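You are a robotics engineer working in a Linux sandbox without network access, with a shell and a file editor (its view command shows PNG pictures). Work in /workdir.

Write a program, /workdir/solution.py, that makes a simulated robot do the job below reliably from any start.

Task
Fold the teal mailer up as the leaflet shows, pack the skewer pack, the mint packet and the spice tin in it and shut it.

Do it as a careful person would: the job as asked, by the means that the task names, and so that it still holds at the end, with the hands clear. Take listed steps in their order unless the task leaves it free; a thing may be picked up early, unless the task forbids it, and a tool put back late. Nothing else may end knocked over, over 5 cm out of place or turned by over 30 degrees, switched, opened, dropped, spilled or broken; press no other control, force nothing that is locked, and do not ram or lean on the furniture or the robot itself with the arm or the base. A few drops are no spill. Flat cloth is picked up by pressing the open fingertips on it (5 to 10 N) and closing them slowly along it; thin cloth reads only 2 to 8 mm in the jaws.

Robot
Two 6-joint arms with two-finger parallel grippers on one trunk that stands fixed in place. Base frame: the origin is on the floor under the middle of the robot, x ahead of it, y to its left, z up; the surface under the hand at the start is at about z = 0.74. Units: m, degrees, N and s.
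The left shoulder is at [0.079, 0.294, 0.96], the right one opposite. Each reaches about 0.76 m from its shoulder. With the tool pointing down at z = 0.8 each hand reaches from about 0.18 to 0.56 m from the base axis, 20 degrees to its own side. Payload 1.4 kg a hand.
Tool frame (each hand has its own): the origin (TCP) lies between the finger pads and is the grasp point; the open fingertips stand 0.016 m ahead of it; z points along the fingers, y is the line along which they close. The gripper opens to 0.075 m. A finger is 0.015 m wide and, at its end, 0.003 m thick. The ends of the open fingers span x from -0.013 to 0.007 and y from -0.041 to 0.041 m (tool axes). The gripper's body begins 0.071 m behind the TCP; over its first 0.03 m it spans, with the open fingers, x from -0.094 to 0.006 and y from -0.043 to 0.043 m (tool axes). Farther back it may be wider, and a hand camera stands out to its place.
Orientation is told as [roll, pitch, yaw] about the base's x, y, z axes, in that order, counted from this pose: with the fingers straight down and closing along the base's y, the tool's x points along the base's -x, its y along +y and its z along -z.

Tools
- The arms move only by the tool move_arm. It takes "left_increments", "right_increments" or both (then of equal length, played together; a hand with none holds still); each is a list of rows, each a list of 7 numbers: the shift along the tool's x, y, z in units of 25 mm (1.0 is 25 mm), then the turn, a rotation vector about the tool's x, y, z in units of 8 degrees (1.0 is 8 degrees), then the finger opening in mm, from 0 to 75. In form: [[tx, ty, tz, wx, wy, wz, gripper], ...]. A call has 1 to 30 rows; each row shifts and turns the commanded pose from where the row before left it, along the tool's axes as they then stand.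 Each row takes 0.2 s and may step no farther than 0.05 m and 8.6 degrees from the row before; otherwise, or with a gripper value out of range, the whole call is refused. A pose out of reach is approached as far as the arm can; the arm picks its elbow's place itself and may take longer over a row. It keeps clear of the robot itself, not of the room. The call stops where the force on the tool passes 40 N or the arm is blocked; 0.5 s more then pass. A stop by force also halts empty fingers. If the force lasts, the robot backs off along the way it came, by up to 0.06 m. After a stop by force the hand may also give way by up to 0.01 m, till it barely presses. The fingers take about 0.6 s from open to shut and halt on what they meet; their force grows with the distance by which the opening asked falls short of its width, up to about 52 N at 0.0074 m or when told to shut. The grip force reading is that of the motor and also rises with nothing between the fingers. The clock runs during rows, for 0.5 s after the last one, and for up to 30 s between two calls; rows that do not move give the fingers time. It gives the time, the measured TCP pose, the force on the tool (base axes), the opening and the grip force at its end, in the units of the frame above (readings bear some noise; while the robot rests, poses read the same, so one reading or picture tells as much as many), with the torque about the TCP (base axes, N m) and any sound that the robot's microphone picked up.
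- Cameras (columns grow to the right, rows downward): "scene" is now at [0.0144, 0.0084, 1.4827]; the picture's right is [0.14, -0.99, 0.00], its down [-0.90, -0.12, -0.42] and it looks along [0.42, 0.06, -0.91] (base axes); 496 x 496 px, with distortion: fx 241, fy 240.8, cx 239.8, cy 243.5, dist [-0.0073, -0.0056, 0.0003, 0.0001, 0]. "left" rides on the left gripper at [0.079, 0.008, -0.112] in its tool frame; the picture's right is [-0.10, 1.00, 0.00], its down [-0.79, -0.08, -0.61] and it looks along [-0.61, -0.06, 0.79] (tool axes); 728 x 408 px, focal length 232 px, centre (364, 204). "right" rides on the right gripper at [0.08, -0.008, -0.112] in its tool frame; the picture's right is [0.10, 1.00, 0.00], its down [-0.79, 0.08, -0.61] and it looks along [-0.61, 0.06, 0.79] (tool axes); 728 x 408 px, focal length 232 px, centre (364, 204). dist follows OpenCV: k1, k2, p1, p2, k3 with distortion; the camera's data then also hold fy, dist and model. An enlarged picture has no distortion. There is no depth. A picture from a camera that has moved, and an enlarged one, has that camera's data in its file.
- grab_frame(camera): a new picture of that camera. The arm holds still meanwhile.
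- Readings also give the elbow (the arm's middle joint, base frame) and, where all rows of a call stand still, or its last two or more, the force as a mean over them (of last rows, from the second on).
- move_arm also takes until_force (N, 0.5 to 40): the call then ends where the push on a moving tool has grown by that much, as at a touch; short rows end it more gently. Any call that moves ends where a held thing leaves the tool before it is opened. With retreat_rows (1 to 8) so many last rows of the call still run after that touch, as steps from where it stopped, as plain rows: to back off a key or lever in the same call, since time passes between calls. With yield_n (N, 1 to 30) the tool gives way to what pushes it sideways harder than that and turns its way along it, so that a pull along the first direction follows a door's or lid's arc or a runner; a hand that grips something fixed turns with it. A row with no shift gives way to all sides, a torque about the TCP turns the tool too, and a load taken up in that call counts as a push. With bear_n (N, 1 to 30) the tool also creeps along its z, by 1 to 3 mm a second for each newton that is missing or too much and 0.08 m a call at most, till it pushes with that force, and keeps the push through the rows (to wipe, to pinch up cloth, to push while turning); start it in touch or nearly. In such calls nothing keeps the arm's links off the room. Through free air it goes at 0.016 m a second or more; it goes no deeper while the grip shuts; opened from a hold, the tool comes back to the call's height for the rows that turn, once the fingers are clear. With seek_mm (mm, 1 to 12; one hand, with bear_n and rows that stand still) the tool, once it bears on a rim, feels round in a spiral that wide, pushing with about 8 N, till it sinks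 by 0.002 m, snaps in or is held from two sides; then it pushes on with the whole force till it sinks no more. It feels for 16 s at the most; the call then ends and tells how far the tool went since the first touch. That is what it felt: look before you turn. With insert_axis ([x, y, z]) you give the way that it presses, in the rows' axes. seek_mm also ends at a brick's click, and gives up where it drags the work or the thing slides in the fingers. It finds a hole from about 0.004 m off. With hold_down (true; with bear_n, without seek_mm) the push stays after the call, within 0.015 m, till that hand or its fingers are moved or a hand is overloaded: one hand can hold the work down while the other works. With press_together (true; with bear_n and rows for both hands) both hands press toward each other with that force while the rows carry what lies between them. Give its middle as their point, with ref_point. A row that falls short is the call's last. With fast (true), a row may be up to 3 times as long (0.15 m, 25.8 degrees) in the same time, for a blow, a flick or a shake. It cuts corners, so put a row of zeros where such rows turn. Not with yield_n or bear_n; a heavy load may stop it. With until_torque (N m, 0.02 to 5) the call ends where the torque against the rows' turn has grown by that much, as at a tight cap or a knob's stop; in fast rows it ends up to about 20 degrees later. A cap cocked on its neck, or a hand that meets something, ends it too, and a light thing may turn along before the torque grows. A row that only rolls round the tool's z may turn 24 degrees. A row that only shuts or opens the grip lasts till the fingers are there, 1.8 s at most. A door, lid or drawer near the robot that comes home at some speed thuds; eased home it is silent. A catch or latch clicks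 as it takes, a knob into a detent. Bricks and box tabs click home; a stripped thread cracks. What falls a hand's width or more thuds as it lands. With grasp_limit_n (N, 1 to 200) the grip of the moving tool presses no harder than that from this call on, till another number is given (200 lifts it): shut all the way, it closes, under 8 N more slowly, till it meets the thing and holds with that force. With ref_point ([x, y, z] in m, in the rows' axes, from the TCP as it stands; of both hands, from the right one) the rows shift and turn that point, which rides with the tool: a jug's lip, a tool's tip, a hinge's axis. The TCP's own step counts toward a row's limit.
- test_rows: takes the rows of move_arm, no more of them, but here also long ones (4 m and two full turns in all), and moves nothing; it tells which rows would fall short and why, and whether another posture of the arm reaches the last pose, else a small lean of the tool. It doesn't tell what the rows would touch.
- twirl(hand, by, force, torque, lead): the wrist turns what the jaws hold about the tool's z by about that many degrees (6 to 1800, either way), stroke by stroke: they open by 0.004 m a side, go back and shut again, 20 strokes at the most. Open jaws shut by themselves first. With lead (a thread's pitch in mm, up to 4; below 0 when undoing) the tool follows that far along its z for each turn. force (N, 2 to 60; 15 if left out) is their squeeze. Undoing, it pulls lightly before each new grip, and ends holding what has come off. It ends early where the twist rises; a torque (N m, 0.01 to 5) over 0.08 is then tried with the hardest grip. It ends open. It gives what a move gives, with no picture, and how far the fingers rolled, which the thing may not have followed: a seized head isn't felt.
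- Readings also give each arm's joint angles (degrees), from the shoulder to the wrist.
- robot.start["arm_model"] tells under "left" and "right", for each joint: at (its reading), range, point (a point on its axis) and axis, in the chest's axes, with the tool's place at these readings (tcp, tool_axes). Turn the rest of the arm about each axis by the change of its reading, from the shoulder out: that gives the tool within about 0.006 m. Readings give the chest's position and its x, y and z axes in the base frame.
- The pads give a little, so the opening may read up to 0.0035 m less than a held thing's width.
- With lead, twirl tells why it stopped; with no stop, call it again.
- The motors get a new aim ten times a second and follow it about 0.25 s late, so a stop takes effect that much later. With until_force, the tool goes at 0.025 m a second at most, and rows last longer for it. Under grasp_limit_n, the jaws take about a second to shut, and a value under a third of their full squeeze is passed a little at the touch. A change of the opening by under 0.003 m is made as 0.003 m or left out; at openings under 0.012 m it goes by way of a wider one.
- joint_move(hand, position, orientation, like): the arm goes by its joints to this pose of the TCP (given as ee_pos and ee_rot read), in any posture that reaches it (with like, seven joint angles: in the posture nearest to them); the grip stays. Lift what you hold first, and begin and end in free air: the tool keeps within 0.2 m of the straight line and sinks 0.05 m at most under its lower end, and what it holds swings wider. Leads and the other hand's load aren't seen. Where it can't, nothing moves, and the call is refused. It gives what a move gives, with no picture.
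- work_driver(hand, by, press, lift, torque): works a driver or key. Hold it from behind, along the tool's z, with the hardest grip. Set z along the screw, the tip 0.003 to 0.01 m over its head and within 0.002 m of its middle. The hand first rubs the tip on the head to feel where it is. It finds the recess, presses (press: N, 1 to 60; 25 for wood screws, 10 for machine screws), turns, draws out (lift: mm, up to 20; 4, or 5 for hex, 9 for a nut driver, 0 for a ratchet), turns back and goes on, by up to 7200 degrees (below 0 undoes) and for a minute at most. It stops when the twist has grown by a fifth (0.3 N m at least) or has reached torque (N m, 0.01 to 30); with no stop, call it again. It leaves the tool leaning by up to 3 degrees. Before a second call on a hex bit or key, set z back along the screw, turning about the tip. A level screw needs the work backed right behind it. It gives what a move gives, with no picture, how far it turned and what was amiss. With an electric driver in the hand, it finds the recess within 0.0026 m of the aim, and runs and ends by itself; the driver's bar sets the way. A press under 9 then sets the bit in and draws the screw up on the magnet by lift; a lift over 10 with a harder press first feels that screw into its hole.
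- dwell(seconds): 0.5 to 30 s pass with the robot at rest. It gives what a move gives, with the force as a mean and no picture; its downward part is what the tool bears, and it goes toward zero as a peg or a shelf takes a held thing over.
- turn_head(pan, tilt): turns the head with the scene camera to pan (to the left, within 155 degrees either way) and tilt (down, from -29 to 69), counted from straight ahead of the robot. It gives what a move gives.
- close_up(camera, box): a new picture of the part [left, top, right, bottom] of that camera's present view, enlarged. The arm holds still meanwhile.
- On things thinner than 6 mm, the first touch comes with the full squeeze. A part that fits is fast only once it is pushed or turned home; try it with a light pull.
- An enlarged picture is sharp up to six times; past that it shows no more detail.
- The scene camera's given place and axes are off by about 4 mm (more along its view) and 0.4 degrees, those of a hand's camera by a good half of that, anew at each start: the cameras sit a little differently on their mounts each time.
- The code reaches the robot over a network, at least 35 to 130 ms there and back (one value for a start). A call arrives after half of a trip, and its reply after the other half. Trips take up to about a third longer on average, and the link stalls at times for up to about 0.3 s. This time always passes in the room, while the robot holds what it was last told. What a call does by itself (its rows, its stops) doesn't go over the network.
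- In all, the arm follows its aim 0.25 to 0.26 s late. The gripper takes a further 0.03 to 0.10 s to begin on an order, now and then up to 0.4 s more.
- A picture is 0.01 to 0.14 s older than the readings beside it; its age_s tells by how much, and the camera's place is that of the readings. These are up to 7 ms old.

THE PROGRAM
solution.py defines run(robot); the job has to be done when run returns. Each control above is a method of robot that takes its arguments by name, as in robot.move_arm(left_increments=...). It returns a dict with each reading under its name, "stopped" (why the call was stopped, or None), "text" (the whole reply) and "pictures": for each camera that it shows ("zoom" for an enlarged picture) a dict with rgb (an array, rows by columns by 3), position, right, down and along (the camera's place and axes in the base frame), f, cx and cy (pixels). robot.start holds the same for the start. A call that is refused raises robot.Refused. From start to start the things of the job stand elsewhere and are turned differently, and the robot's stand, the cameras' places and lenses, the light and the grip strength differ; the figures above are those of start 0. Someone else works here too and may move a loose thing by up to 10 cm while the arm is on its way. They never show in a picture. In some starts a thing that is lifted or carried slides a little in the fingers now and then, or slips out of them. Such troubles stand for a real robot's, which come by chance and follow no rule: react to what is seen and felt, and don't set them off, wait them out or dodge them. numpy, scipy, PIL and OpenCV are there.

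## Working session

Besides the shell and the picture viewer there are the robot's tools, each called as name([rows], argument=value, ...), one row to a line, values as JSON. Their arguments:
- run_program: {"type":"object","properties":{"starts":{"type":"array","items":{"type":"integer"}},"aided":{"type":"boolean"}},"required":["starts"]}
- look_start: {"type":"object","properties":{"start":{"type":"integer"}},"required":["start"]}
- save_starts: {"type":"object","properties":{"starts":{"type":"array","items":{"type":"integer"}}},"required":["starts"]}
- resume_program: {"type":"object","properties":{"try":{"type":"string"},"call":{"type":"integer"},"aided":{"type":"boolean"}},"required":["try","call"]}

Start 0 reads:
time_s: 0.0
left_ee_pos: [0.3314, 0.211, 0.9504]
left_ee_rot: [0.5, 0.9, -0.6]
left_wrist_force: [0.6, 0.5, 0.9]
left_wrist_torque: [0.0, 0.01, 0.01]
left_width: 0.075
left_gripper_force: 0.0
left_joint angles: [16.0, 13.4, 0.0, 96.4, 71.1, 90.2, 15.4]
left_elbow: [0.138, 0.278, 1.2169]
right_ee_pos: [0.2687, -0.0475, 0.9502]
right_ee_rot: [-0.1, -0.6, 1.1]
right_wrist_force: [0.0, 0.2, 0.2]
right_wrist_torque: [0.01, 0.01, 0.0]
right_width: 0.075
right_gripper_force: 0.0
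right_joint angles: [45.3, 18.7, 0.0, 89.3, 71.5, 90.4, 44.2]
right_elbow: [0.1341, -0.2262, 1.21]
chest position: [0.0002, 0.0002, 0.9601]
chest axes: [[1.0, 0.0, 0.0], [0.0, 1.0, 0.0], [0.0, 0.0, 1.0]]
head pan, tilt: [7.9, 65.2]
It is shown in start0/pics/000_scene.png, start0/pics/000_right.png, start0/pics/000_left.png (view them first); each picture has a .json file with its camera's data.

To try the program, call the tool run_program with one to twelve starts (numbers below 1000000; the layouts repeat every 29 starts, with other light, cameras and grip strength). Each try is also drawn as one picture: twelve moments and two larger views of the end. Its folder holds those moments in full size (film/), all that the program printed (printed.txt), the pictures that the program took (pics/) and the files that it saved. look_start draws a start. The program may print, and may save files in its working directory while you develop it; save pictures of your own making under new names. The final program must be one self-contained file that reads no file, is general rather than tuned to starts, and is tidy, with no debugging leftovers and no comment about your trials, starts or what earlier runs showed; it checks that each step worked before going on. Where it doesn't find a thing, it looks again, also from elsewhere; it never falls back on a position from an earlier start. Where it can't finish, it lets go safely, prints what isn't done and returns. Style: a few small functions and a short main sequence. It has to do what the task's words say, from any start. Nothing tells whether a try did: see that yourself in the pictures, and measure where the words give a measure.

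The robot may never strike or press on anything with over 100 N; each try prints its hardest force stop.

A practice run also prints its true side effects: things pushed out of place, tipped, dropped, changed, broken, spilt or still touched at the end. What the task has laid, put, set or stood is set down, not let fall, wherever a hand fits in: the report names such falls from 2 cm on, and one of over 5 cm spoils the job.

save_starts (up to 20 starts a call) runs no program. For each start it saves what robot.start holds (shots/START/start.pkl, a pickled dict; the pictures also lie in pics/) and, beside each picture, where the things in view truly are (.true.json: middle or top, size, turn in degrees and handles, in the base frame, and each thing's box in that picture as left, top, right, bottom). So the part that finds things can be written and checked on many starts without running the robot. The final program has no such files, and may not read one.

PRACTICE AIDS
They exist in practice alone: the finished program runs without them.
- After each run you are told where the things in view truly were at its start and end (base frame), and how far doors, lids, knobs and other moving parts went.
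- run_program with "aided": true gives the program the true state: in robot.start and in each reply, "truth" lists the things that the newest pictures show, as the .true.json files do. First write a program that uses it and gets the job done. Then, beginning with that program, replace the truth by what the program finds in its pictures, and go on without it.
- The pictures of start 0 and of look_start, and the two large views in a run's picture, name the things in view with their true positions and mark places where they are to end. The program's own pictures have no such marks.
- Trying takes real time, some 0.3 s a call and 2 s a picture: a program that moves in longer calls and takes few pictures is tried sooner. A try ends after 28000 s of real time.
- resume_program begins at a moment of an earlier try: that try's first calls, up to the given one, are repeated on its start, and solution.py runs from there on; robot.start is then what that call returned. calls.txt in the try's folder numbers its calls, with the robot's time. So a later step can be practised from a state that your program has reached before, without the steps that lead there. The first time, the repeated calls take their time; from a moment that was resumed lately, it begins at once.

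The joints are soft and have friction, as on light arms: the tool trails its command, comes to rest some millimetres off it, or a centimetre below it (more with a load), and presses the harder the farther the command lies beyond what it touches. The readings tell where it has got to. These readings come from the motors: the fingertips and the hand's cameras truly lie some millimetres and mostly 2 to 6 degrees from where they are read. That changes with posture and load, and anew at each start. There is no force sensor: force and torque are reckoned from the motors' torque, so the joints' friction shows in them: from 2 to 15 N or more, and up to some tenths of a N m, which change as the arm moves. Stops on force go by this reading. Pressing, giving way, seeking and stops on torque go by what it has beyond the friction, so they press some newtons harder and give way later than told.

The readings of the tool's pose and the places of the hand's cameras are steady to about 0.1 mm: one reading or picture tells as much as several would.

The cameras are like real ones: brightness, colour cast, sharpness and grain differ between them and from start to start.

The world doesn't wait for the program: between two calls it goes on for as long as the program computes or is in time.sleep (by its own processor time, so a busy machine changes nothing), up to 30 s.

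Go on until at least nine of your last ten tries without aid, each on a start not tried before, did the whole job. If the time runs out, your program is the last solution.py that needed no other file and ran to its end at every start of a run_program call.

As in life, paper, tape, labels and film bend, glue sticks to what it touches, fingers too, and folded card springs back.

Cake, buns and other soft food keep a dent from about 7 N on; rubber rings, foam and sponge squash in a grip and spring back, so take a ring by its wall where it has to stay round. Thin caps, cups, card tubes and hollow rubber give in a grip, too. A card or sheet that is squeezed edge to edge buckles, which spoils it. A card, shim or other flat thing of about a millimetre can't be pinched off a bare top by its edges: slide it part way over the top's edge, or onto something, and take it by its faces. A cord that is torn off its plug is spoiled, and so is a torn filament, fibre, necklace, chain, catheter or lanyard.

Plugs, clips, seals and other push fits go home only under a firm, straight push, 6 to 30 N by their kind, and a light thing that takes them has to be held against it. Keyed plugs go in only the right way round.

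```bash
cd /workdir; ls -laR . | head -50; cat start0/pics/*.json; nproc; free -g
```

```text
.:
total 16
drwxr-xr-x  4 agent agent 4096 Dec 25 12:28 .
drwxr-xr-x 22 root  root  4096 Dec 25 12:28 ..
drwxr-xr-x  2 agent agent 4096 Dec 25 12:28 pics
drwxr-xr-x  3 agent agent 4096 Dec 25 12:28 start0

./pics:
total 8
drwxr-xr-x 2 agent agent 4096 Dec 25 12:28 .
drwxr-xr-x 4 agent agent 4096 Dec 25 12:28 ..

./start0:
total 12
drwxr-xr-x 3 agent agent 4096 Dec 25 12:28 .
drwxr-xr-x 4 agent agent 4096 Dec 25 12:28 ..
drwxr-xr-x 2 agent agent 4096 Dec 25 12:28 pics

./start0/pics:
total 1192
drwxr-xr-x 2 agent agent   4096 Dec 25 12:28 .
drwxr-xr-x 3 agent agent   4096 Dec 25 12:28 ..
-rw-r--r-- 1 agent agent    194 Jan  1  1970 000_left.json
-rw-r--r-- 1 agent agent 436906 Jan  1  1970 000_left.png
-rw-r--r-- 1 agent agent    198 Jan  1  1970 000_right.json
-rw-r--r-- 1 agent agent 427559 Jan  1  1970 000_right.png
-rw-r--r-- 1 agent agent    277 Jan  1  1970 000_scene.json
-rw-r--r-- 1 agent agent 328378 Jan  1  1970 000_scene.png
{"position": [0.2526, 0.2179, 1.064], "right": [0.1073, 0.9942, 0.0068], "down": [0.7958, -0.09, 0.5988], "along": [0.596, -0.0588, -0.8009], "f": 231.8, "cx": 364.0, "cy": 204.0, "age_s": 0.02}{"position": [0.1885, -0.0568, 1.0612], "right": [-0.1175, 0.9931, -0.001], "down": [0.7788, 0.0928, 0.6203], "along": [0.6161, 0.072, -0.7844], "f": 231.8, "cx": 364.0, "cy": 204.0, "age_s": 0.033}{"position": [0.0144, 0.0084, 1.4827], "right": [0.1371, -0.9906, 0.0], "down": [-0.8993, -0.1244, -0.4191], "along": [0.4152, 0.0575, -0.9079], "f": 241.0, "cx": 239.8, "cy": 243.5, "fy": 240.8, "dist": [-0.0073, -0.0056, 0.0003, 0.0001, 0], "model": "radial", "age_s": 0.031}2
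               total        used        free      shared  buff/cache   available
Mem:               3           0           3           0           0           3
Swap:              0           0           0
```

View /workdir/start0/pics/000_scene.png

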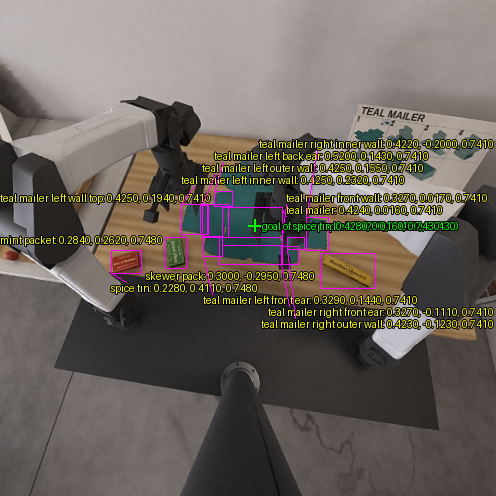

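View /workdir/start0/pics/000_right.png

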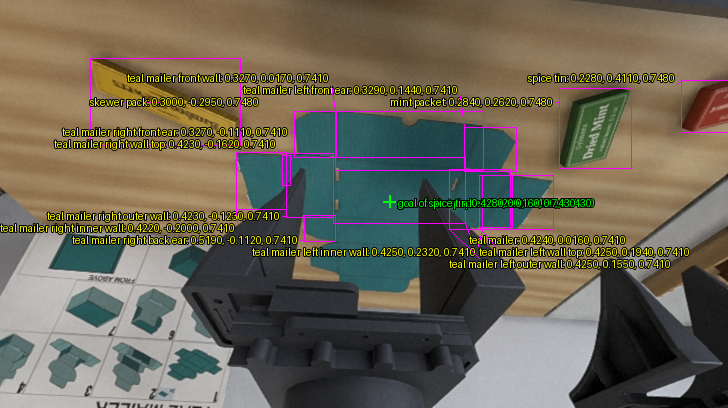

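View /workdir/start0/pics/000_left.png

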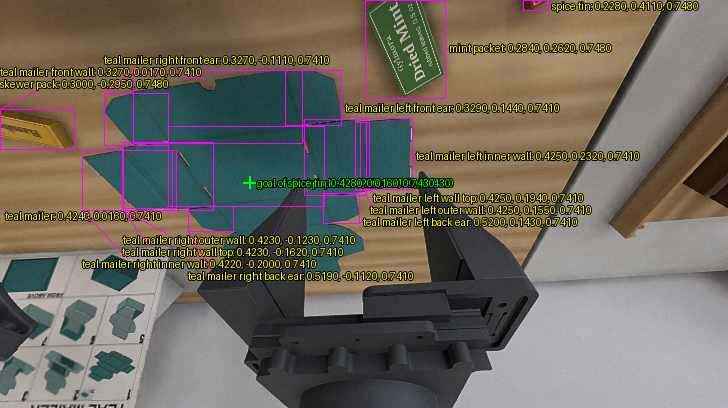

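save_starts(starts=[0,1,2,3,4,5,6,7,8,9,10,11,12,13,14,15,16,17,18,19])

```text
shots/0: start.pkl, pics/000_scene.true.json, pics/000_right.true.json, pics/000_left.true.json
shots/1: start.pkl, pics/000_scene.true.json, pics/000_right.true.json, pics/000_left.true.json
shots/2: start.pkl, pics/000_scene.true.json, pics/000_right.true.json, pics/000_left.true.json
shots/3: start.pkl, pics/000_scene.true.json, pics/000_right.true.json, pics/000_left.true.json
shots/4: start.pkl, pics/000_scene.true.json, pics/000_right.true.json, pics/000_left.true.json
shots/5: start.pkl, pics/000_scene.true.json, pics/000_right.true.json, pics/000_left.true.json
shots/6: start.pkl, pics/000_scene.true.json, pics/000_right.true.json, pics/000_left.true.json
shots/7: start.pkl, pics/000_scene.true.json, pics/000_right.true.json, pics/000_left.true.json
shots/8: start.pkl, pics/000_scene.true.json, pics/000_right.true.json, pics/000_left.true.json
shots/9: start.pkl, pics/000_scene.true.json, pics/000_right.true.json, pics/000_left.true.json
shots/10: start.pkl, pics/000_scene.true.json, pics/000_right.true.json, pics/000_left.true.json
shots/11: start.pkl, pics/000_scene.true.json, pics/000_right.true.json, pics/000_left.true.json
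shots/12: start.pkl, pics/000_scene.true.json, pics/000_right.true.json, pics/000_left.true.json
shots/13: start.pkl, pics/000_scene.true.json, pics/000_right.true.json, pics/000_left.true.json
shots/14: start.pkl, pics/000_scene.true.json, pics/000_right.true.json, pics/000_left.true.json
shots/15: start.pkl, pics/000_scene.true.json, pics/000_right.true.json, pics/000_left.true.json
shots/16: start.pkl, pics/000_scene.true.json, pics/000_right.true.json, pics/000_left.true.json
shots/17: start.pkl, pics/000_scene.true.json, pics/000_right.true.json, pics/000_left.true.json
shots/18: start.pkl, pics/000_scene.true.json, pics/000_right.true.json, pics/000_left.true.json
shots/19: start.pkl, pics/000_scene.true.json, pics/000_right.true.json, pics/000_left.true.json
```

save_starts(starts=[20,21,22,23,24,25,26,27,28])

```text
shots/20: start.pkl, pics/000_scene.true.json, pics/000_right.true.json, pics/000_left.true.json
shots/21: start.pkl, pics/000_scene.true.json, pics/000_right.true.json, pics/000_left.true.json
shots/22: start.pkl, pics/000_scene.true.json, pics/000_right.true.json, pics/000_left.true.json
shots/23: start.pkl, pics/000_scene.true.json, pics/000_right.true.json, pics/000_left.true.json
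shots/24: start.pkl, pics/000_scene.true.json, pics/000_right.true.json, pics/000_left.true.json
shots/25: start.pkl, pics/000_scene.true.json, pics/000_right.true.json, pics/000_left.true.json
shots/26: start.pkl, pics/000_scene.true.json, pics/000_right.true.json, pics/000_left.true.json
shots/27: start.pkl, pics/000_scene.true.json, pics/000_right.true.json, pics/000_left.true.json
shots/28: start.pkl, pics/000_scene.true.json, pics/000_right.true.json, pics/000_left.true.json
```

```bash
cd /workdir; ls shots/0 shots/0/pics; cat shots/0/pics/000_scene.true.json; python3 -c "
import pickle
s=pickle.load(open('shots/0/start.pkl','rb'))
for k,v in s.items():
    if k!='pictures': print(k,v)
for k,v in s['pictures'].items(): print(k,{a:(b if a!='rgb' else b.shape) for a,b in v.items()})
"; python3 --version; pip list 2>/dev/null
```

```text
shots/0:
pics
start.pkl

shots/0/pics:
000_left.json
000_left.png
000_left.true.json
000_right.json
000_right.png
000_right.true.json
000_scene.json
000_scene.png
000_scene.true.json
{"time_s": 0.0, "things": [{"name": "teal mailer", "centre": [0.424, 0.016, 0.741], "size": [0.206, 0.123, 0.003], "yaw": -90.0, "tilt": 0, "foot_top_z": [0.74, 0.743], "box": [222, 207, 282, 245]}, {"name": "skewer pack", "centre": [0.3, -0.295, 0.748], "size": [0.158, 0.036, 0.016], "yaw": -112.0, "tilt": 0, "foot_top_z": [0.74, 0.756], "box": [321, 253, 374, 288]}, {"name": "teal mailer inside", "top": [0.428, 0.016, 0.743], "size": [0.162, 0.096], "yaw": -90.0}, {"name": "mint packet", "centre": [0.284, 0.262, 0.748], "size": [0.095, 0.052, 0.016], "yaw": -157.0, "tilt": 0, "foot_top_z": [0.74, 0.756], "box": [165, 237, 186, 268]}, {"name": "spice tin", "centre": [0.228, 0.411, 0.748], "size": [0.085, 0.055, 0.017], "yaw": -64.0, "tilt": 0, "foot_top_z":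 [0.74, 0.757], "box": [111, 250, 141, 273]}, {"name": "teal mailer left front ear", "centre": [0.329, 0.144, 0.741], "handles": [[0.333, 0.166, 0.741]], "moves": "turns", "axis": [1.0, -0.01, 0.0], "pivot": [0.327, 0.117, 0.741], "now": -0.0, "shut_open": [90.0, 0.0], "box": [203, 236, 222, 256]}, {"name": "teal mailer front wall", "centre": [0.327, 0.017, 0.741], "moves": "turns", "axis": [0.01, 1.0, 0.0], "pivot": [0.362, 0.016, 0.741], "now": 0.0, "shut_open": [90.0, 0.0], "box": [219, 237, 282, 264]}, {"name": "teal mailer right front ear", "centre": [0.327, -0.111, 0.741], "handles": [[0.331, -0.133, 0.741]], "moves": "turns", "axis": [-1.0, 0.01, 0.0], "pivot": [0.325, -0.083, 0.741], "now": -0.0, "shut_open": [90.0, 0.0], "box": [281, 246, 298, 264]}, {"name": "teal mailer left wall top", "centre": [0.425, 0.194, 0.741], "moves": "turns", "axis": [1.0, -0.01, 0.0], "pivot": [0.425, 0.19, 0.741], "now": 0.0, "shut_open": [90.0, 0.0], "box": [200, 205, 208, 234]}, {"name": "teal mailer left inner wall", "centre": [0.425, 0.232, 0.741], "handles": [[0.425, 0.259, 0.741]], "moves": "turns", "axis": [1.0, -0.01, 0.0], "pivot": [0.425, 0.197, 0.741], "now": 0.0, "shut_open": [90.0, 0.0], "box": [181, 204, 207, 234]}, {"name": "teal mailer left outer wall", "centre": [0.425, 0.155, 0.741], "moves": "turns", "axis": [1.0, -0.01, 0.0], "pivot": [0.424, 0.119, 0.741], "now": 0.0, "shut_open": [90.0, 0.0], "box": [202, 204, 228, 237]}, {"name": "teal mailer right outer wall", "centre": [0.423, -0.123, 0.741], "moves": "turns", "axis": [-1.0, 0.01, 0.0], "pivot": [0.423, -0.087, 0.741], "now": 0.0, "shut_open": [90.0, 0.0], "box": [287, 237, 304, 249]}, {"name": "teal mailer right wall top", "centre": [0.423, -0.162, 0.741], "moves": "turns", "axis": [-1.0, 0.01, 0.0], "pivot":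 [0.423, -0.158, 0.741], "now": 0.0, "shut_open": [90.0, 0.0]}, {"name": "teal mailer left back ear", "centre": [0.52, 0.143, 0.741], "handles": [[0.516, 0.165, 0.741]], "moves": "turns", "axis": [1.0, -0.01, 0.0], "pivot": [0.522, 0.115, 0.741], "now": 0.0, "shut_open": [90.0, 0.0], "box": [214, 191, 232, 206]}, {"name": "teal mailer right inner wall", "centre": [0.422, -0.2, 0.741], "handles": [[0.422, -0.227, 0.741]], "moves": "turns", "axis": [-1.0, 0.01, 0.0], "pivot": [0.423, -0.165, 0.741], "now": 0.0, "shut_open": [90.0, 0.0], "box": [306, 217, 328, 250]}, {"name": "teal mailer right back ear", "centre": [0.519, -0.112, 0.741], "handles": [[0.515, -0.134, 0.741]], "moves": "turns", "axis": [-1.0, 0.01, 0.0], "pivot": [0.521, -0.084, 0.741], "now": 0.0, "shut_open": [90.0, 0.0]}]}stopped None
text time_s: 0.0
left_ee_pos: [0.3314, 0.211, 0.9504]
left_ee_rot: [0.5, 0.9, -0.6]
left_wrist_force: [0.6, 0.5, 0.9]
left_wrist_torque: [0.0, 0.01, 0.01]
left_width: 0.075
left_gripper_force: 0.0
left_joint angles: [16.0, 13.4, 0.0, 96.4, 71.1, 90.2, 15.4]
left_elbow: [0.138, 0.278, 1.2169]
right_ee_pos: [0.2687, -0.0475, 0.9502]
right_ee_rot: [-0.1, -0.6, 1.1]
right_wrist_force: [0.0, 0.2, 0.2]
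right_wrist_torque: [0.01, 0.01, 0.0]
right_width: 0.075
right_gripper_force: 0.0
right_joint angles: [45.3, 18.7, 0.0, 89.3, 71.5, 90.4, 44.2]
right_elbow: [0.1341, -0.2262, 1.21]
chest position: [0.0002, 0.0002, 0.9601]
chest axes: [[1.0, 0.0, 0.0], [0.0, 1.0, 0.0], [0.0, 0.0, 1.0]]
head pan, tilt: [7.9, 65.2]
time_s 0.0
left_ee_pos [0.3314, 0.211, 0.9504]
left_ee_rot [0.5, 0.9, -0.6]
left_wrist_force [0.6, 0.5, 0.9]
left_wrist_torque [0.0, 0.01, 0.01]
left_width 0.075
left_gripper_force 0.0
left_joint angles [16.0, 13.4, 0.0, 96.4, 71.1, 90.2, 15.4]
left_elbow [0.138, 0.278, 1.2169]
right_ee_pos [0.2687, -0.0475, 0.9502]
right_ee_rot [-0.1, -0.6, 1.1]
right_wrist_force [0.0, 0.2, 0.2]
right_wrist_torque [0.01, 0.01, 0.0]
right_width 0.075
right_gripper_force 0.0
right_joint angles [45.3, 18.7, 0.0, 89.3, 71.5, 90.4, 44.2]
right_elbow [0.1341, -0.2262, 1.21]
chest position [0.0002, 0.0002, 0.9601]
chest axes [[1.0, 0.0, 0.0], [0.0, 1.0, 0.0], [0.0, 0.0, 1.0]]
head pan, tilt [7.9, 65.2]
arm_model {'left': {'at': [15.98, 13.44, 0.0, 96.43, 71.14, 90.19, 15.4], 'range': [[-148.0, 173.0], [-88.0, 118.0], [0.0, 0.0], [2.0, 175.0], [-88.0, 88.0], [2.0, 178.0], [-118.0, 118.0]], 'point': [[0.06, 0.3, -0.0409], [0.0792, 0.2945, 0.0], [0.0792, 0.2945, 0.0], [0.1382, 0.2776, 0.2568], [0.3793, 0.2085, 0.2299], [0.4161, 0.198, 0.1552], [0.3775, 0.2092, 0.1206]], 'axis': [[0.0, 0.0, -1.0], [0.2753, 0.9614, 0.0], [0.0, 0.0, 0.0], [0.2753, 0.9614, 0.0], [0.2753, 0.9614, 0.0], [0.9612, -0.2753, -0.0176], [0.0161, -0.008, 0.9998]], 'slides': [False, False, False, False, False, False, False], 'tcp': [0.3314, 0.2107, -0.0096], 'tool_axes': [[-0.9998, 0.0102, 0.0161], [0.0103, 0.9999, 0.0079], [-0.0161, 0.008, -0.9998]]}, 'right': {'at': [45.29, 18.73, 0.0, 89.35, 71.55, 90.44, 44.16], 'range':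 [[-148.0, 173.0], [-88.0, 118.0], [0.0, 0.0], [2.0, 175.0], [-88.0, 88.0], [2.0, 178.0], [-118.0, 118.0]], 'point': [[0.06, -0.3, -0.0409], [0.0741, -0.2858, 0.0], [0.0741, -0.2858, 0.0], [0.1337, -0.2255, 0.25], [0.3106, -0.0467, 0.231], [0.3388, -0.0183, 0.1573], [0.3113, -0.0464, 0.1217]], 'axis': [[0.0, 0.0, 1.0], [-0.7107, 0.7035, 0.0], [0.0, 0.0, 0.0], [-0.7107, 0.7035, 0.0], [-0.7107, 0.7035, 0.0], [-0.7034, -0.7107, -0.0065], [0.0101, -0.0008, -1.0]], 'slides': [False, False, False, False, False, False, False], 'tcp': [0.2687, -0.0474, -0.0097], 'tool_axes': [[-0.9998, -0.0198, -0.0101], [-0.0197, 0.9998, -0.001], [0.0101, -0.0008, -1.0]]}}
scene {'position': array([0.0144, 0.0084, 1.4827]), 'right': array([ 0.1371, -0.9906,  0.    ]), 'down': array([-0.8993, -0.1244, -0.4191]), 'along': array([ 0.4152,  0.0575, -0.9079]), 'f': 241.0, 'cx': 239.8, 'cy': 243.5, 'fy': 240.8, 'dist': array([-0.0073, -0.0056,  0.0003,  0.0001,  0.    ]), 'model': 'radial', 'age_s': 0.031, 'rgb': (496, 496, 3)}
right {'position': array([ 0.1885, -0.0568,  1.0612]), 'right': array([-0.1175,  0.9931, -0.001 ]), 'down': array([0.7788, 0.0928, 0.6203]), 'along': array([ 0.6161,  0.072 , -0.7844]), 'f': 231.8, 'cx': 364.0, 'cy': 204.0, 'age_s': 0.033, 'rgb': (408, 728, 3)}
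left {'position': array([0.2526, 0.2179, 1.064 ]), 'right': array([0.1073, 0.9942, 0.0068]), 'down': array([ 0.7958, -0.09  ,  0.5988]), 'along': array([ 0.596 , -0.0588, -0.8009]), 'f': 231.8, 'cx': 364.0, 'cy': 204.0, 'age_s': 0.02, 'rgb': (408, 728, 3)}
Python 3.13.15
```

```bash
cd /workdir; cat > /tmp/a.py <<'E'
import json,glob
for s in range(29):
    d={}
    for c in ['scene','left','right']:
        for t in json.load(open(f'shots/{s}/pics/000_{c}.true.json'))['things']:
            d[t['name']]=t
    print('---',s)
    for n,t in d.items():
        if 'moves' in t: continue
        print('  ',n,t.get('centre',t.get('top')),t['size'],t['yaw'])
    if s in (0,1,2): 
        for n,t in d.items():
            if 'moves' in t: print('     ',n,t['centre'],t['pivot'],t['axis'],t.get('handles'),t['shut_open'])
E
python3 /tmp/a.py
python3 -c "
from PIL import Image
W=Image.new('RGB',(496*4,496*2))
for i in range(8):
    W.paste(Image.open(f'shots/{i}/pics/000_scene.png'),(496*(i%4),496*(i//4)))
W.save('/tmp/m.png')
"
```

```text
--- 0
   teal mailer [0.424, 0.016, 0.741] [0.206, 0.123, 0.003] -90.0
   skewer pack [0.3, -0.295, 0.748] [0.158, 0.036, 0.016] -112.0
   teal mailer inside [0.428, 0.016, 0.743] [0.162, 0.096] -90.0
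   mint packet [0.284, 0.262, 0.748] [0.095, 0.052, 0.016] -157.0
   spice tin [0.228, 0.411, 0.748] [0.085, 0.055, 0.017] -64.0
      teal mailer left front ear [0.329, 0.144, 0.741] [0.327, 0.117, 0.741] [1.0, -0.01, 0.0] [[0.333, 0.166, 0.741]] [90.0, 0.0]
      teal mailer front wall [0.327, 0.017, 0.741] [0.362, 0.016, 0.741] [0.01, 1.0, 0.0] None [90.0, 0.0]
      teal mailer right front ear [0.327, -0.111, 0.741] [0.325, -0.083, 0.741] [-1.0, 0.01, 0.0] [[0.331, -0.133, 0.741]] [90.0, 0.0]
      teal mailer left wall top [0.425, 0.194, 0.741] [0.425, 0.19, 0.741] [1.0, -0.01, 0.0] None [90.0, 0.0]
      teal mailer left inner wall [0.425, 0.232, 0.741] [0.425, 0.197, 0.741] [1.0, -0.01, 0.0] [[0.425, 0.259, 0.741]] [90.0, 0.0]
      teal mailer left outer wall [0.425, 0.155, 0.741] [0.424, 0.119, 0.741] [1.0, -0.01, 0.0] None [90.0, 0.0]
      teal mailer right outer wall [0.423, -0.123, 0.741] [0.423, -0.087, 0.741] [-1.0, 0.01, 0.0] None [90.0, 0.0]
      teal mailer right wall top [0.423, -0.162, 0.741] [0.423, -0.158, 0.741] [-1.0, 0.01, 0.0] None [90.0, 0.0]
      teal mailer left back ear [0.52, 0.143, 0.741] [0.522, 0.115, 0.741] [1.0, -0.01, 0.0] [[0.516, 0.165, 0.741]] [90.0, 0.0]
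      teal mailer right inner wall [0.422, -0.2, 0.741] [0.423, -0.165, 0.741] [-1.0, 0.01, 0.0] [[0.422, -0.227, 0.741]] [90.0, 0.0]
      teal mailer right back ear [0.519, -0.112, 0.741] [0.521, -0.084, 0.741] [-1.0, 0.01, 0.0] [[0.515, -0.134, 0.741]] [90.0, 0.0]
--- 1
   teal mailer [0.425, -0.05, 0.741] [0.206, 0.123, 0.003] -51.0
   skewer pack [0.471, -0.347, 0.748] [0.158, 0.036, 0.016] -76.0
   teal mailer inside [0.428, -0.048, 0.743] [0.162, 0.096] -51.0
   mint packet [0.618, 0.282, 0.748] [0.095, 0.052, 0.016] 119.0
   spice tin [0.443, 0.344, 0.748] [0.085, 0.055, 0.017] -146.0
      teal mailer front wall [0.349, -0.111, 0.741] [0.377, -0.089, 0.741] [-0.62, 0.78, 0.0] None [90.0, 0.0]
      teal mailer left inner wall [0.29, 0.119, 0.741] [0.312, 0.091, 0.741] [0.78, 0.62, 0.0] [[0.273, 0.14, 0.741]] [90.0, 0.0]
      teal mailer left front ear [0.271, -0.01, 0.741] [0.286, -0.033, 0.741] [0.78, 0.62, 0.0] [[0.26, 0.009, 0.741]] [90.0, 0.0]
      teal mailer left wall top [0.314, 0.089, 0.741] [0.316, 0.086, 0.741] [0.78, 0.62, 0.0] None [90.0, 0.0]
      teal mailer left back ear [0.42, 0.109, 0.741] [0.439, 0.089, 0.741] [0.78, 0.62, 0.0] [[0.403, 0.124, 0.741]] [90.0, 0.0]
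      teal mailer left outer wall [0.338, 0.058, 0.741] [0.36, 0.031, 0.741] [0.78, 0.62, 0.0] None [90.0, 0.0]
      teal mailer right front ear [0.43, -0.21, 0.741] [0.411, -0.189, 0.741] [-0.78, -0.62, 0.0] [[0.447, -0.224, 0.741]] [90.0, 0.0]
      teal mailer left lid wing [0.501, 0.163, 0.741] [0.516, 0.141, 0.741] [0.78, 0.62, 0.0] [[0.494, 0.192, 0.741]] [90.0, 0.0]
      teal mailer right outer wall [0.512, -0.159, 0.741] [0.489, -0.131, 0.741] [-0.78, -0.62, 0.0] None [90.0, 0.0]
      teal mailer back wall [0.501, 0.011, 0.741] [0.473, -0.012, 0.741] [0.62, -0.78, 0.0] None [90.0, 0.0]
      teal mailer right wall top [0.536, -0.189, 0.741] [0.534, -0.186, 0.741] [-0.78, -0.62, 0.0] None [90.0, 0.0]
--- 2
   teal mailer [0.342, 0.116, 0.741] [0.206, 0.123, 0.003] -82.0
   skewer pack [0.456, -0.317, 0.748] [0.158, 0.036, 0.016] -125.0
   teal mailer inside [0.346, 0.116, 0.743] [0.162, 0.096] -82.0
   mint packet [0.419, 0.545, 0.748] [0.095, 0.052, 0.016] 84.0
   spice tin [0.465, 0.362, 0.748] [0.085, 0.055, 0.017] 34.0
      teal mailer right front ear [0.265, -0.024, 0.741] [0.259, 0.003, 0.741] [-0.99, -0.14, 0.0] [[0.272, -0.045, 0.741]] [90.0, 0.0]
      teal mailer front wall [0.246, 0.102, 0.741] [0.281, 0.107, 0.741] [-0.14, 0.99, 0.0] None [90.0, 0.0]
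      teal mailer right outer wall [0.361, -0.022, 0.741] [0.357, 0.013, 0.741] [-0.99, -0.14, 0.0] None [90.0, 0.0]
      teal mailer right wall top [0.367, -0.061, 0.741] [0.366, -0.057, 0.741] [-0.99, -0.14, 0.0] None [90.0, 0.0]
      teal mailer left inner wall [0.312, 0.33, 0.741] [0.317, 0.295, 0.741] [0.99, 0.14, 0.0] [[0.308, 0.357, 0.741]] [90.0, 0.0]
      teal mailer left wall top [0.318, 0.292, 0.741] [0.318, 0.288, 0.741] [0.99, 0.14, 0.0] None [90.0, 0.0]
      teal mailer right inner wall [0.372, -0.099, 0.741] [0.367, -0.064, 0.741] [-0.99, -0.14, 0.0] [[0.376, -0.126, 0.741]] [90.0, 0.0]
      teal mailer left outer wall [0.323, 0.253, 0.741] [0.328, 0.218, 0.741] [0.99, 0.14, 0.0] None [90.0, 0.0]
      teal mailer left front ear [0.23, 0.229, 0.741] [0.232, 0.201, 0.741] [0.99, 0.14, 0.0] [[0.231, 0.251, 0.741]] [90.0, 0.0]
      teal mailer right back ear [0.455, 0.002, 0.741] [0.453, 0.03, 0.741] [-0.99, -0.14, 0.0] [[0.454, -0.02, 0.741]] [90.0, 0.0]
      teal mailer back wall [0.438, 0.129, 0.741] [0.403, 0.124, 0.741] [0.14, -0.99, 0.0] None [90.0, 0.0]
--- 3
   teal mailer [0.454, 0.123, 0.741] [0.206, 0.123, 0.003] -147.0
   skewer pack [0.453, -0.275, 0.748] [0.158, 0.036, 0.016] 40.0
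   teal mailer inside [0.456, 0.12, 0.743] [0.162, 0.096] -147.0
   mint packet [0.371, 0.418, 0.748] [0.095, 0.052, 0.016] -121.0
   spice tin [0.523, 0.49, 0.748] [0.085, 0.055, 0.017] 145.0
--- 4
   teal mailer [0.422, 0.166, 0.741] [0.206, 0.123, 0.003] -91.0
   skewer pack [0.426, -0.286, 0.748] [0.158, 0.036, 0.016] 159.0
   teal mailer inside [0.426, 0.166, 0.743] [0.162, 0.096] -91.0
   mint packet [0.247, 0.558, 0.748] [0.095, 0.052, 0.016] -118.0
   spice tin [0.267, 0.382, 0.748] [0.085, 0.055, 0.017] -159.0
--- 5
   teal mailer [0.432, -0.043, 0.741] [0.206, 0.123, 0.003] -80.0
   skewer pack [0.382, -0.407, 0.748] [0.158, 0.036, 0.016] 131.0
   teal mailer inside [0.436, -0.042, 0.743] [0.162, 0.096] -80.0
   mint packet [0.415, 0.325, 0.748] [0.095, 0.052, 0.016] 6.0
   spice tin [0.584, 0.208, 0.748] [0.085, 0.055, 0.017] -37.0
--- 6
   teal mailer [0.46, -0.041, 0.741] [0.206, 0.123, 0.003] 80.0
   skewer pack [0.382, -0.5, 0.748] [0.158, 0.036, 0.016] -1.0
   teal mailer inside [0.456, -0.041, 0.743] [0.162, 0.096] 80.0
   mint packet [0.421, 0.279, 0.748] [0.095, 0.052, 0.016] -42.0
   spice tin [0.278, 0.358, 0.748] [0.085, 0.055, 0.017] 36.0
--- 7
   teal mailer [0.357, 0.09, 0.741] [0.206, 0.123, 0.003] -69.0
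   skewer pack [0.517, -0.263, 0.748] [0.158, 0.036, 0.016] 42.0
   teal mailer inside [0.361, 0.091, 0.743] [0.162, 0.096] -69.0
   mint packet [0.575, 0.37, 0.748] [0.095, 0.052, 0.016] -6.0
   spice tin [0.272, 0.435, 0.748] [0.085, 0.055, 0.017] -25.0
--- 8
   teal mailer [0.453, -0.005, 0.741] [0.206, 0.123, 0.003] 149.0
   skewer pack [0.468, -0.474, 0.748] [0.158, 0.036, 0.016] -124.0
   teal mailer inside [0.451, -0.009, 0.743] [0.162, 0.096] 149.0
   mint packet [0.613, 0.247, 0.748] [0.095, 0.052, 0.016] 177.0
   spice tin [0.495, 0.312, 0.748] [0.085, 0.055, 0.017] -79.0
--- 9
   teal mailer [0.476, 0.097, 0.741] [0.206, 0.123, 0.003] -56.0
   skewer pack [0.321, -0.259, 0.748] [0.158, 0.036, 0.016] -145.0
   teal mailer inside [0.479, 0.099, 0.743] [0.162, 0.096] -56.0
   mint packet [0.425, 0.354, 0.748] [0.095, 0.052, 0.016] 98.0
   spice tin [0.381, 0.456, 0.748] [0.085, 0.055, 0.017] 173.0
--- 10
   teal mailer [0.419, 0.002, 0.741] [0.206, 0.123, 0.003] -88.0
   skewer pack [0.475, -0.353, 0.748] [0.158, 0.036, 0.016] 151.0
   teal mailer inside [0.423, 0.002, 0.743] [0.162, 0.096] -88.0
   mint packet [0.658, 0.238, 0.748] [0.095, 0.052, 0.016] -87.0
   spice tin [0.412, 0.328, 0.748] [0.085, 0.055, 0.017] -34.0
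--- 11
   teal mailer [0.374, 0.175, 0.741] [0.206, 0.123, 0.003] -97.0
   skewer pack [0.488, -0.242, 0.748] [0.158, 0.036, 0.016] -116.0
   teal mailer inside [0.378, 0.175, 0.743] [0.162, 0.096] -97.0
   mint packet [0.344, 0.565, 0.748] [0.095, 0.052, 0.016] 4.0
   spice tin [0.61, 0.451, 0.748] [0.085, 0.055, 0.017] -164.0
--- 12
   teal mailer [0.276, 0.117, 0.741] [0.206, 0.123, 0.003] -91.0
   skewer pack [0.376, -0.327, 0.748] [0.158, 0.036, 0.016] -115.0
   teal mailer inside [0.28, 0.117, 0.743] [0.162, 0.096] -91.0
   mint packet [0.438, 0.386, 0.748] [0.095, 0.052, 0.016] 128.0
   spice tin [0.227, 0.463, 0.748] [0.085, 0.055, 0.017] 122.0
--- 13
   teal mailer [0.302, -0.024, 0.741] [0.206, 0.123, 0.003] -89.0
   skewer pack [0.345, -0.396, 0.748] [0.158, 0.036, 0.016] -73.0
   teal mailer inside [0.306, -0.024, 0.743] [0.162, 0.096] -89.0
   mint packet [0.34, 0.386, 0.748] [0.095, 0.052, 0.016] -125.0
   spice tin [0.46, 0.239, 0.748] [0.085, 0.055, 0.017] 15.0
--- 14
   teal mailer [0.544, 0.289, 0.741] [0.206, 0.123, 0.003] 144.0
   skewer pack [0.434, -0.202, 0.748] [0.158, 0.036, 0.016] 96.0
   teal mailer inside [0.541, 0.286, 0.743] [0.162, 0.096] 144.0
   mint packet [0.662, 0.565, 0.748] [0.095, 0.052, 0.016] 73.0
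   spice tin [0.466, 0.577, 0.748] [0.085, 0.055, 0.017] -54.0
--- 15
   teal mailer [0.331, -0.01, 0.741] [0.206, 0.123, 0.003] -69.0
   skewer pack [0.468, -0.355, 0.748] [0.158, 0.036, 0.016] 27.0
   teal mailer inside [0.334, -0.009, 0.743] [0.162, 0.096] -69.0
   mint packet [0.451, 0.279, 0.748] [0.095, 0.052, 0.016] 37.0
   spice tin [0.306, 0.408, 0.748] [0.085, 0.055, 0.017] 66.0
--- 16
   teal mailer [0.472, -0.024, 0.741] [0.206, 0.123, 0.003] 42.0
   skewer pack [0.516, -0.322, 0.748] [0.158, 0.036, 0.016] -108.0
   teal mailer inside [0.469, -0.021, 0.743] [0.162, 0.096] 42.0
   mint packet [0.367, 0.411, 0.748] [0.095, 0.052, 0.016] 164.0
   spice tin [0.514, 0.338, 0.748] [0.085, 0.055, 0.017] -128.0
--- 17
   teal mailer [0.267, -0.015, 0.741] [0.206, 0.123, 0.003] -76.0
   skewer pack [0.233, -0.336, 0.748] [0.158, 0.036, 0.016] 104.0
   teal mailer inside [0.271, -0.014, 0.743] [0.162, 0.096] -76.0
   mint packet [0.413, 0.429, 0.748] [0.095, 0.052, 0.016] -60.0
   spice tin [0.525, 0.231, 0.748] [0.085, 0.055, 0.017] 63.0
--- 18
   teal mailer [0.5, 0.148, 0.741] [0.206, 0.123, 0.003] 125.0
   skewer pack [0.452, -0.221, 0.748] [0.158, 0.036, 0.016] 52.0
   teal mailer inside [0.496, 0.146, 0.743] [0.162, 0.096] 125.0
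   mint packet [0.634, 0.36, 0.748] [0.095, 0.052, 0.016] 46.0
   spice tin [0.283, 0.408, 0.748] [0.085, 0.055, 0.017] 171.0
--- 19
   teal mailer [0.341, 0.009, 0.741] [0.206, 0.123, 0.003] -105.0
   skewer pack [0.365, -0.492, 0.748] [0.158, 0.036, 0.016] -23.0
   teal mailer inside [0.345, 0.008, 0.743] [0.162, 0.096] -105.0
   mint packet [0.313, 0.397, 0.748] [0.095, 0.052, 0.016] 26.0
   spice tin [0.238, 0.261, 0.748] [0.085, 0.055, 0.017] 14.0
--- 20
   teal mailer [0.445, 0.09, 0.741] [0.206, 0.123, 0.003] 33.0
   skewer pack [0.363, -0.249, 0.748] [0.158, 0.036, 0.016] -176.0
   teal mailer inside [0.442, 0.094, 0.743] [0.162, 0.096] 33.0
   mint packet [0.613, 0.369, 0.748] [0.095, 0.052, 0.016] -121.0
   spice tin [0.453, 0.491, 0.748] [0.085, 0.055, 0.017] -149.0
--- 21
   teal mailer [0.33, 0.063, 0.741] [0.206, 0.123, 0.003] -91.0
   skewer pack [0.376, -0.293, 0.748] [0.158, 0.036, 0.016] -160.0
   teal mailer inside [0.334, 0.063, 0.743] [0.162, 0.096] -91.0
   mint packet [0.625, 0.344, 0.748] [0.095, 0.052, 0.016] -75.0
   spice tin [0.347, 0.504, 0.748] [0.085, 0.055, 0.017] 112.0
--- 22
   teal mailer [0.528, 0.114, 0.741] [0.206, 0.123, 0.003] 66.0
   skewer pack [0.423, -0.384, 0.748] [0.158, 0.036, 0.016] 79.0
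   teal mailer inside [0.524, 0.116, 0.743] [0.162, 0.096] 66.0
   mint packet [0.504, 0.397, 0.748] [0.095, 0.052, 0.016] -13.0
   spice tin [0.349, 0.362, 0.748] [0.085, 0.055, 0.017] 57.0
--- 23
   teal mailer [0.488, 0.293, 0.741] [0.206, 0.123, 0.003] 179.0
   skewer pack [0.474, -0.168, 0.748] [0.158, 0.036, 0.016] 47.0
   teal mailer inside [0.488, 0.289, 0.743] [0.162, 0.096] 179.0
   mint packet [0.507, 0.525, 0.748] [0.095, 0.052, 0.016] 98.0
   spice tin [0.307, 0.529, 0.748] [0.085, 0.055, 0.017] -102.0
--- 24
   teal mailer [0.553, -0.102, 0.741] [0.206, 0.123, 0.003] 64.0
   skewer pack [0.492, -0.446, 0.748] [0.158, 0.036, 0.016] 2.0
   teal mailer inside [0.55, -0.1, 0.743] [0.162, 0.096] 64.0
   mint packet [0.609, 0.277, 0.748] [0.095, 0.052, 0.016] 82.0
   spice tin [0.461, 0.35, 0.748] [0.085, 0.055, 0.017] -156.0
--- 25
   teal mailer [0.48, 0.075, 0.741] [0.206, 0.123, 0.003] 123.0
   skewer pack [0.446, -0.397, 0.748] [0.158, 0.036, 0.016] -17.0
   teal mailer inside [0.477, 0.072, 0.743] [0.162, 0.096] 123.0
   mint packet [0.581, 0.426, 0.748] [0.095, 0.052, 0.016] -100.0
   spice tin [0.466, 0.422, 0.748] [0.085, 0.055, 0.017] -10.0
--- 26
   teal mailer [0.374, 0.104, 0.741] [0.206, 0.123, 0.003] -96.0
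   skewer pack [0.479, -0.351, 0.748] [0.158, 0.036, 0.016] -166.0
   teal mailer inside [0.378, 0.104, 0.743] [0.162, 0.096] -96.0
   mint packet [0.492, 0.422, 0.748] [0.095, 0.052, 0.016] -38.0
   spice tin [0.256, 0.413, 0.748] [0.085, 0.055, 0.017] -87.0
--- 27
   teal mailer [0.454, 0.12, 0.741] [0.206, 0.123, 0.003] -77.0
   skewer pack [0.347, -0.188, 0.748] [0.158, 0.036, 0.016] 23.0
   teal mailer inside [0.458, 0.121, 0.743] [0.162, 0.096] -77.0
   mint packet [0.509, 0.428, 0.748] [0.095, 0.052, 0.016] -140.0
   spice tin [0.376, 0.529, 0.748] [0.085, 0.055, 0.017] -15.0
--- 28
   teal mailer [0.427, 0.045, 0.741] [0.206, 0.123, 0.003] -89.0
   skewer pack [0.399, -0.391, 0.748] [0.158, 0.036, 0.016] 115.0
   teal mailer inside [0.431, 0.045, 0.743] [0.162, 0.096] -89.0
   mint packet [0.591, 0.397, 0.748] [0.095, 0.052, 0.016] -178.0
   spice tin [0.423, 0.407, 0.748] [0.085, 0.055, 0.017] 148.0
   leaflet [0.783, -0.344, 0.873] [0.42, 0.193, 0.265] -97.0
```

View /tmp/m.png

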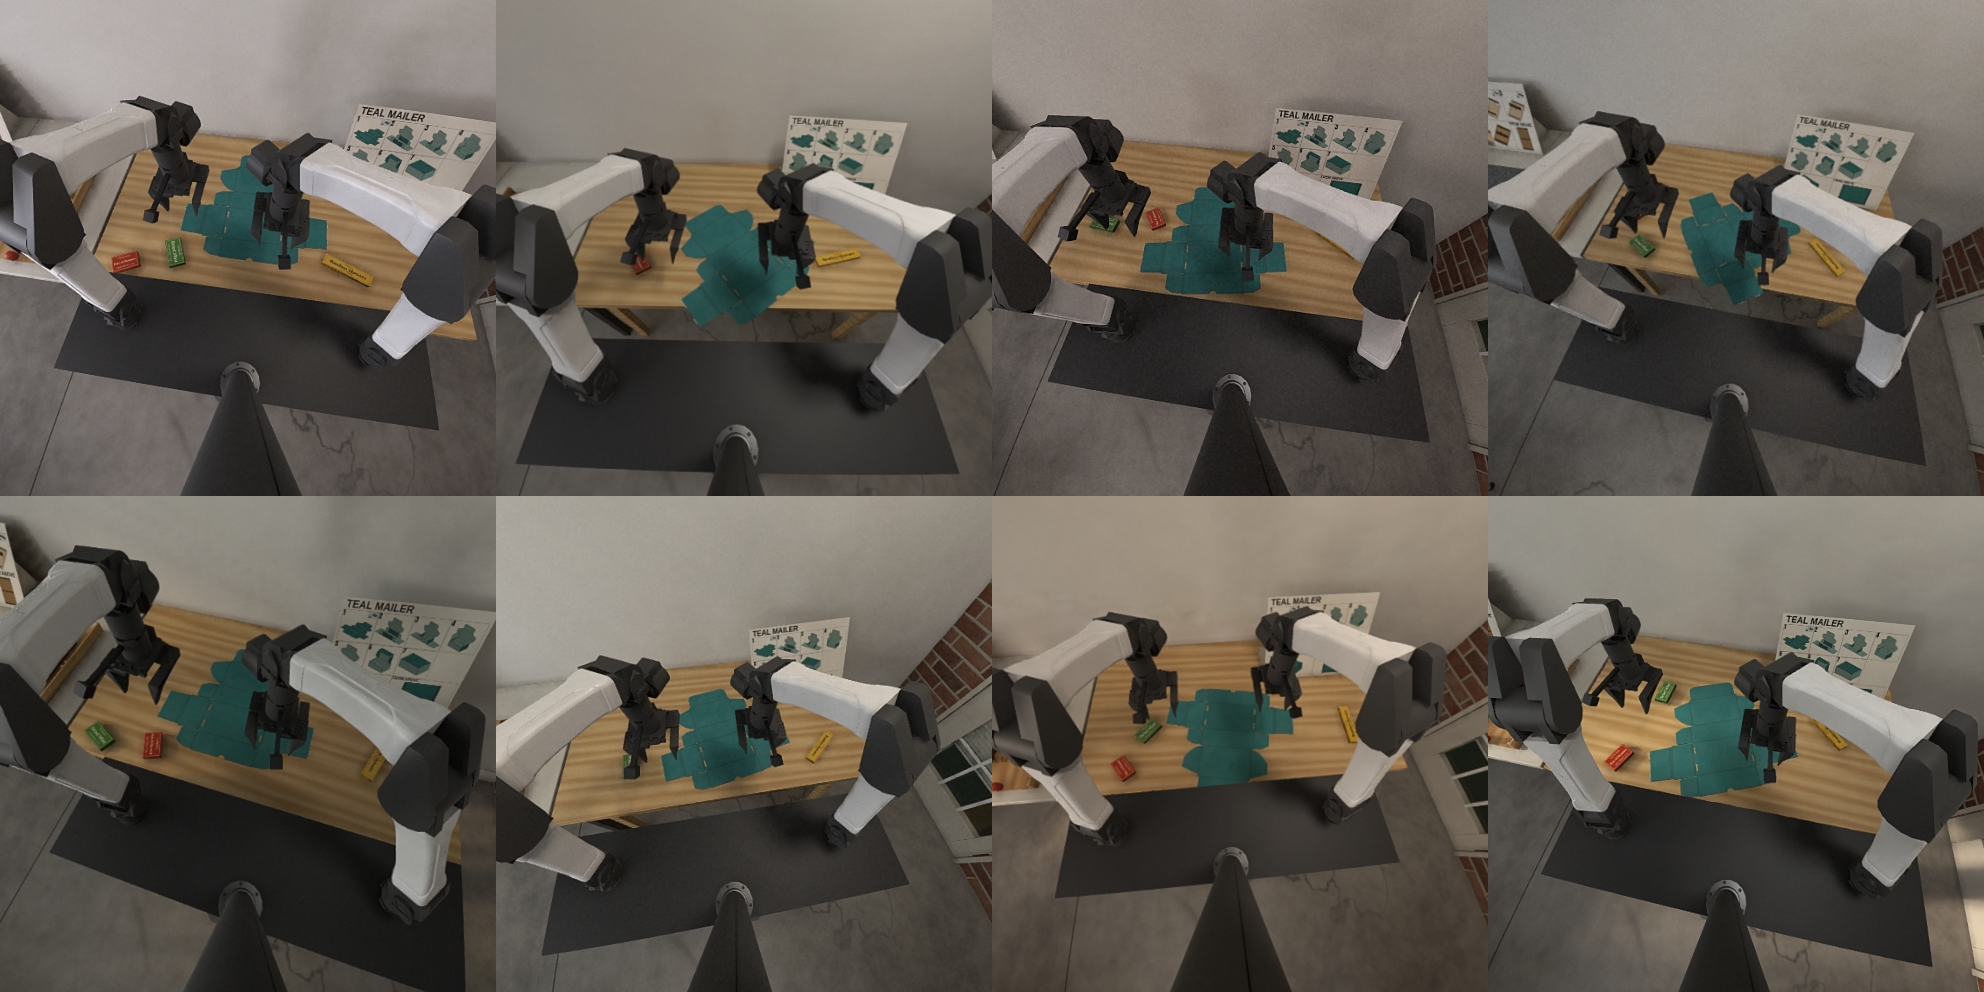

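```bash
cd /workdir; cat > solution.py <<'E'
import numpy as np, pickle
from PIL import Image
from scipy.spatial.transform import Rotation as Rot
def run(robot):
    print([a for a in dir(robot) if not a.startswith('_')])
    print(robot.start.get('truth'))
    r=robot.joint_move(hand='left',position=[0.2,0.55,1.0],orientation=[0,0,0])
    r=robot.joint_move(hand='right',position=[0.1,-0.6,1.0],orientation=[0,0,0])
    print(r['text'])
    r=robot.grab_frame(camera='scene')
    print(r.keys())
    for t in r.get('truth',[]): print(t)
    r=robot.close_up(camera='scene',box=[340,95,496,215])
    r=robot.close_up(camera='scene',box=[345,110,425,190])
    r=robot.close_up(camera='scene',box=[410,115,496,200])
    r=robot.close_up(camera='scene',box=[170,140,340,280])
    p=r['pictures']['zoom']
    print({a:(b if a!='rgb' else b.shape) for a,b in p.items()})
    r=robot.turn_head(pan=-25,tilt=35)
    print(r['text'],r['pictures'].keys())
    r=robot.grab_frame(camera='scene')
E
```

```text
(no output)
```

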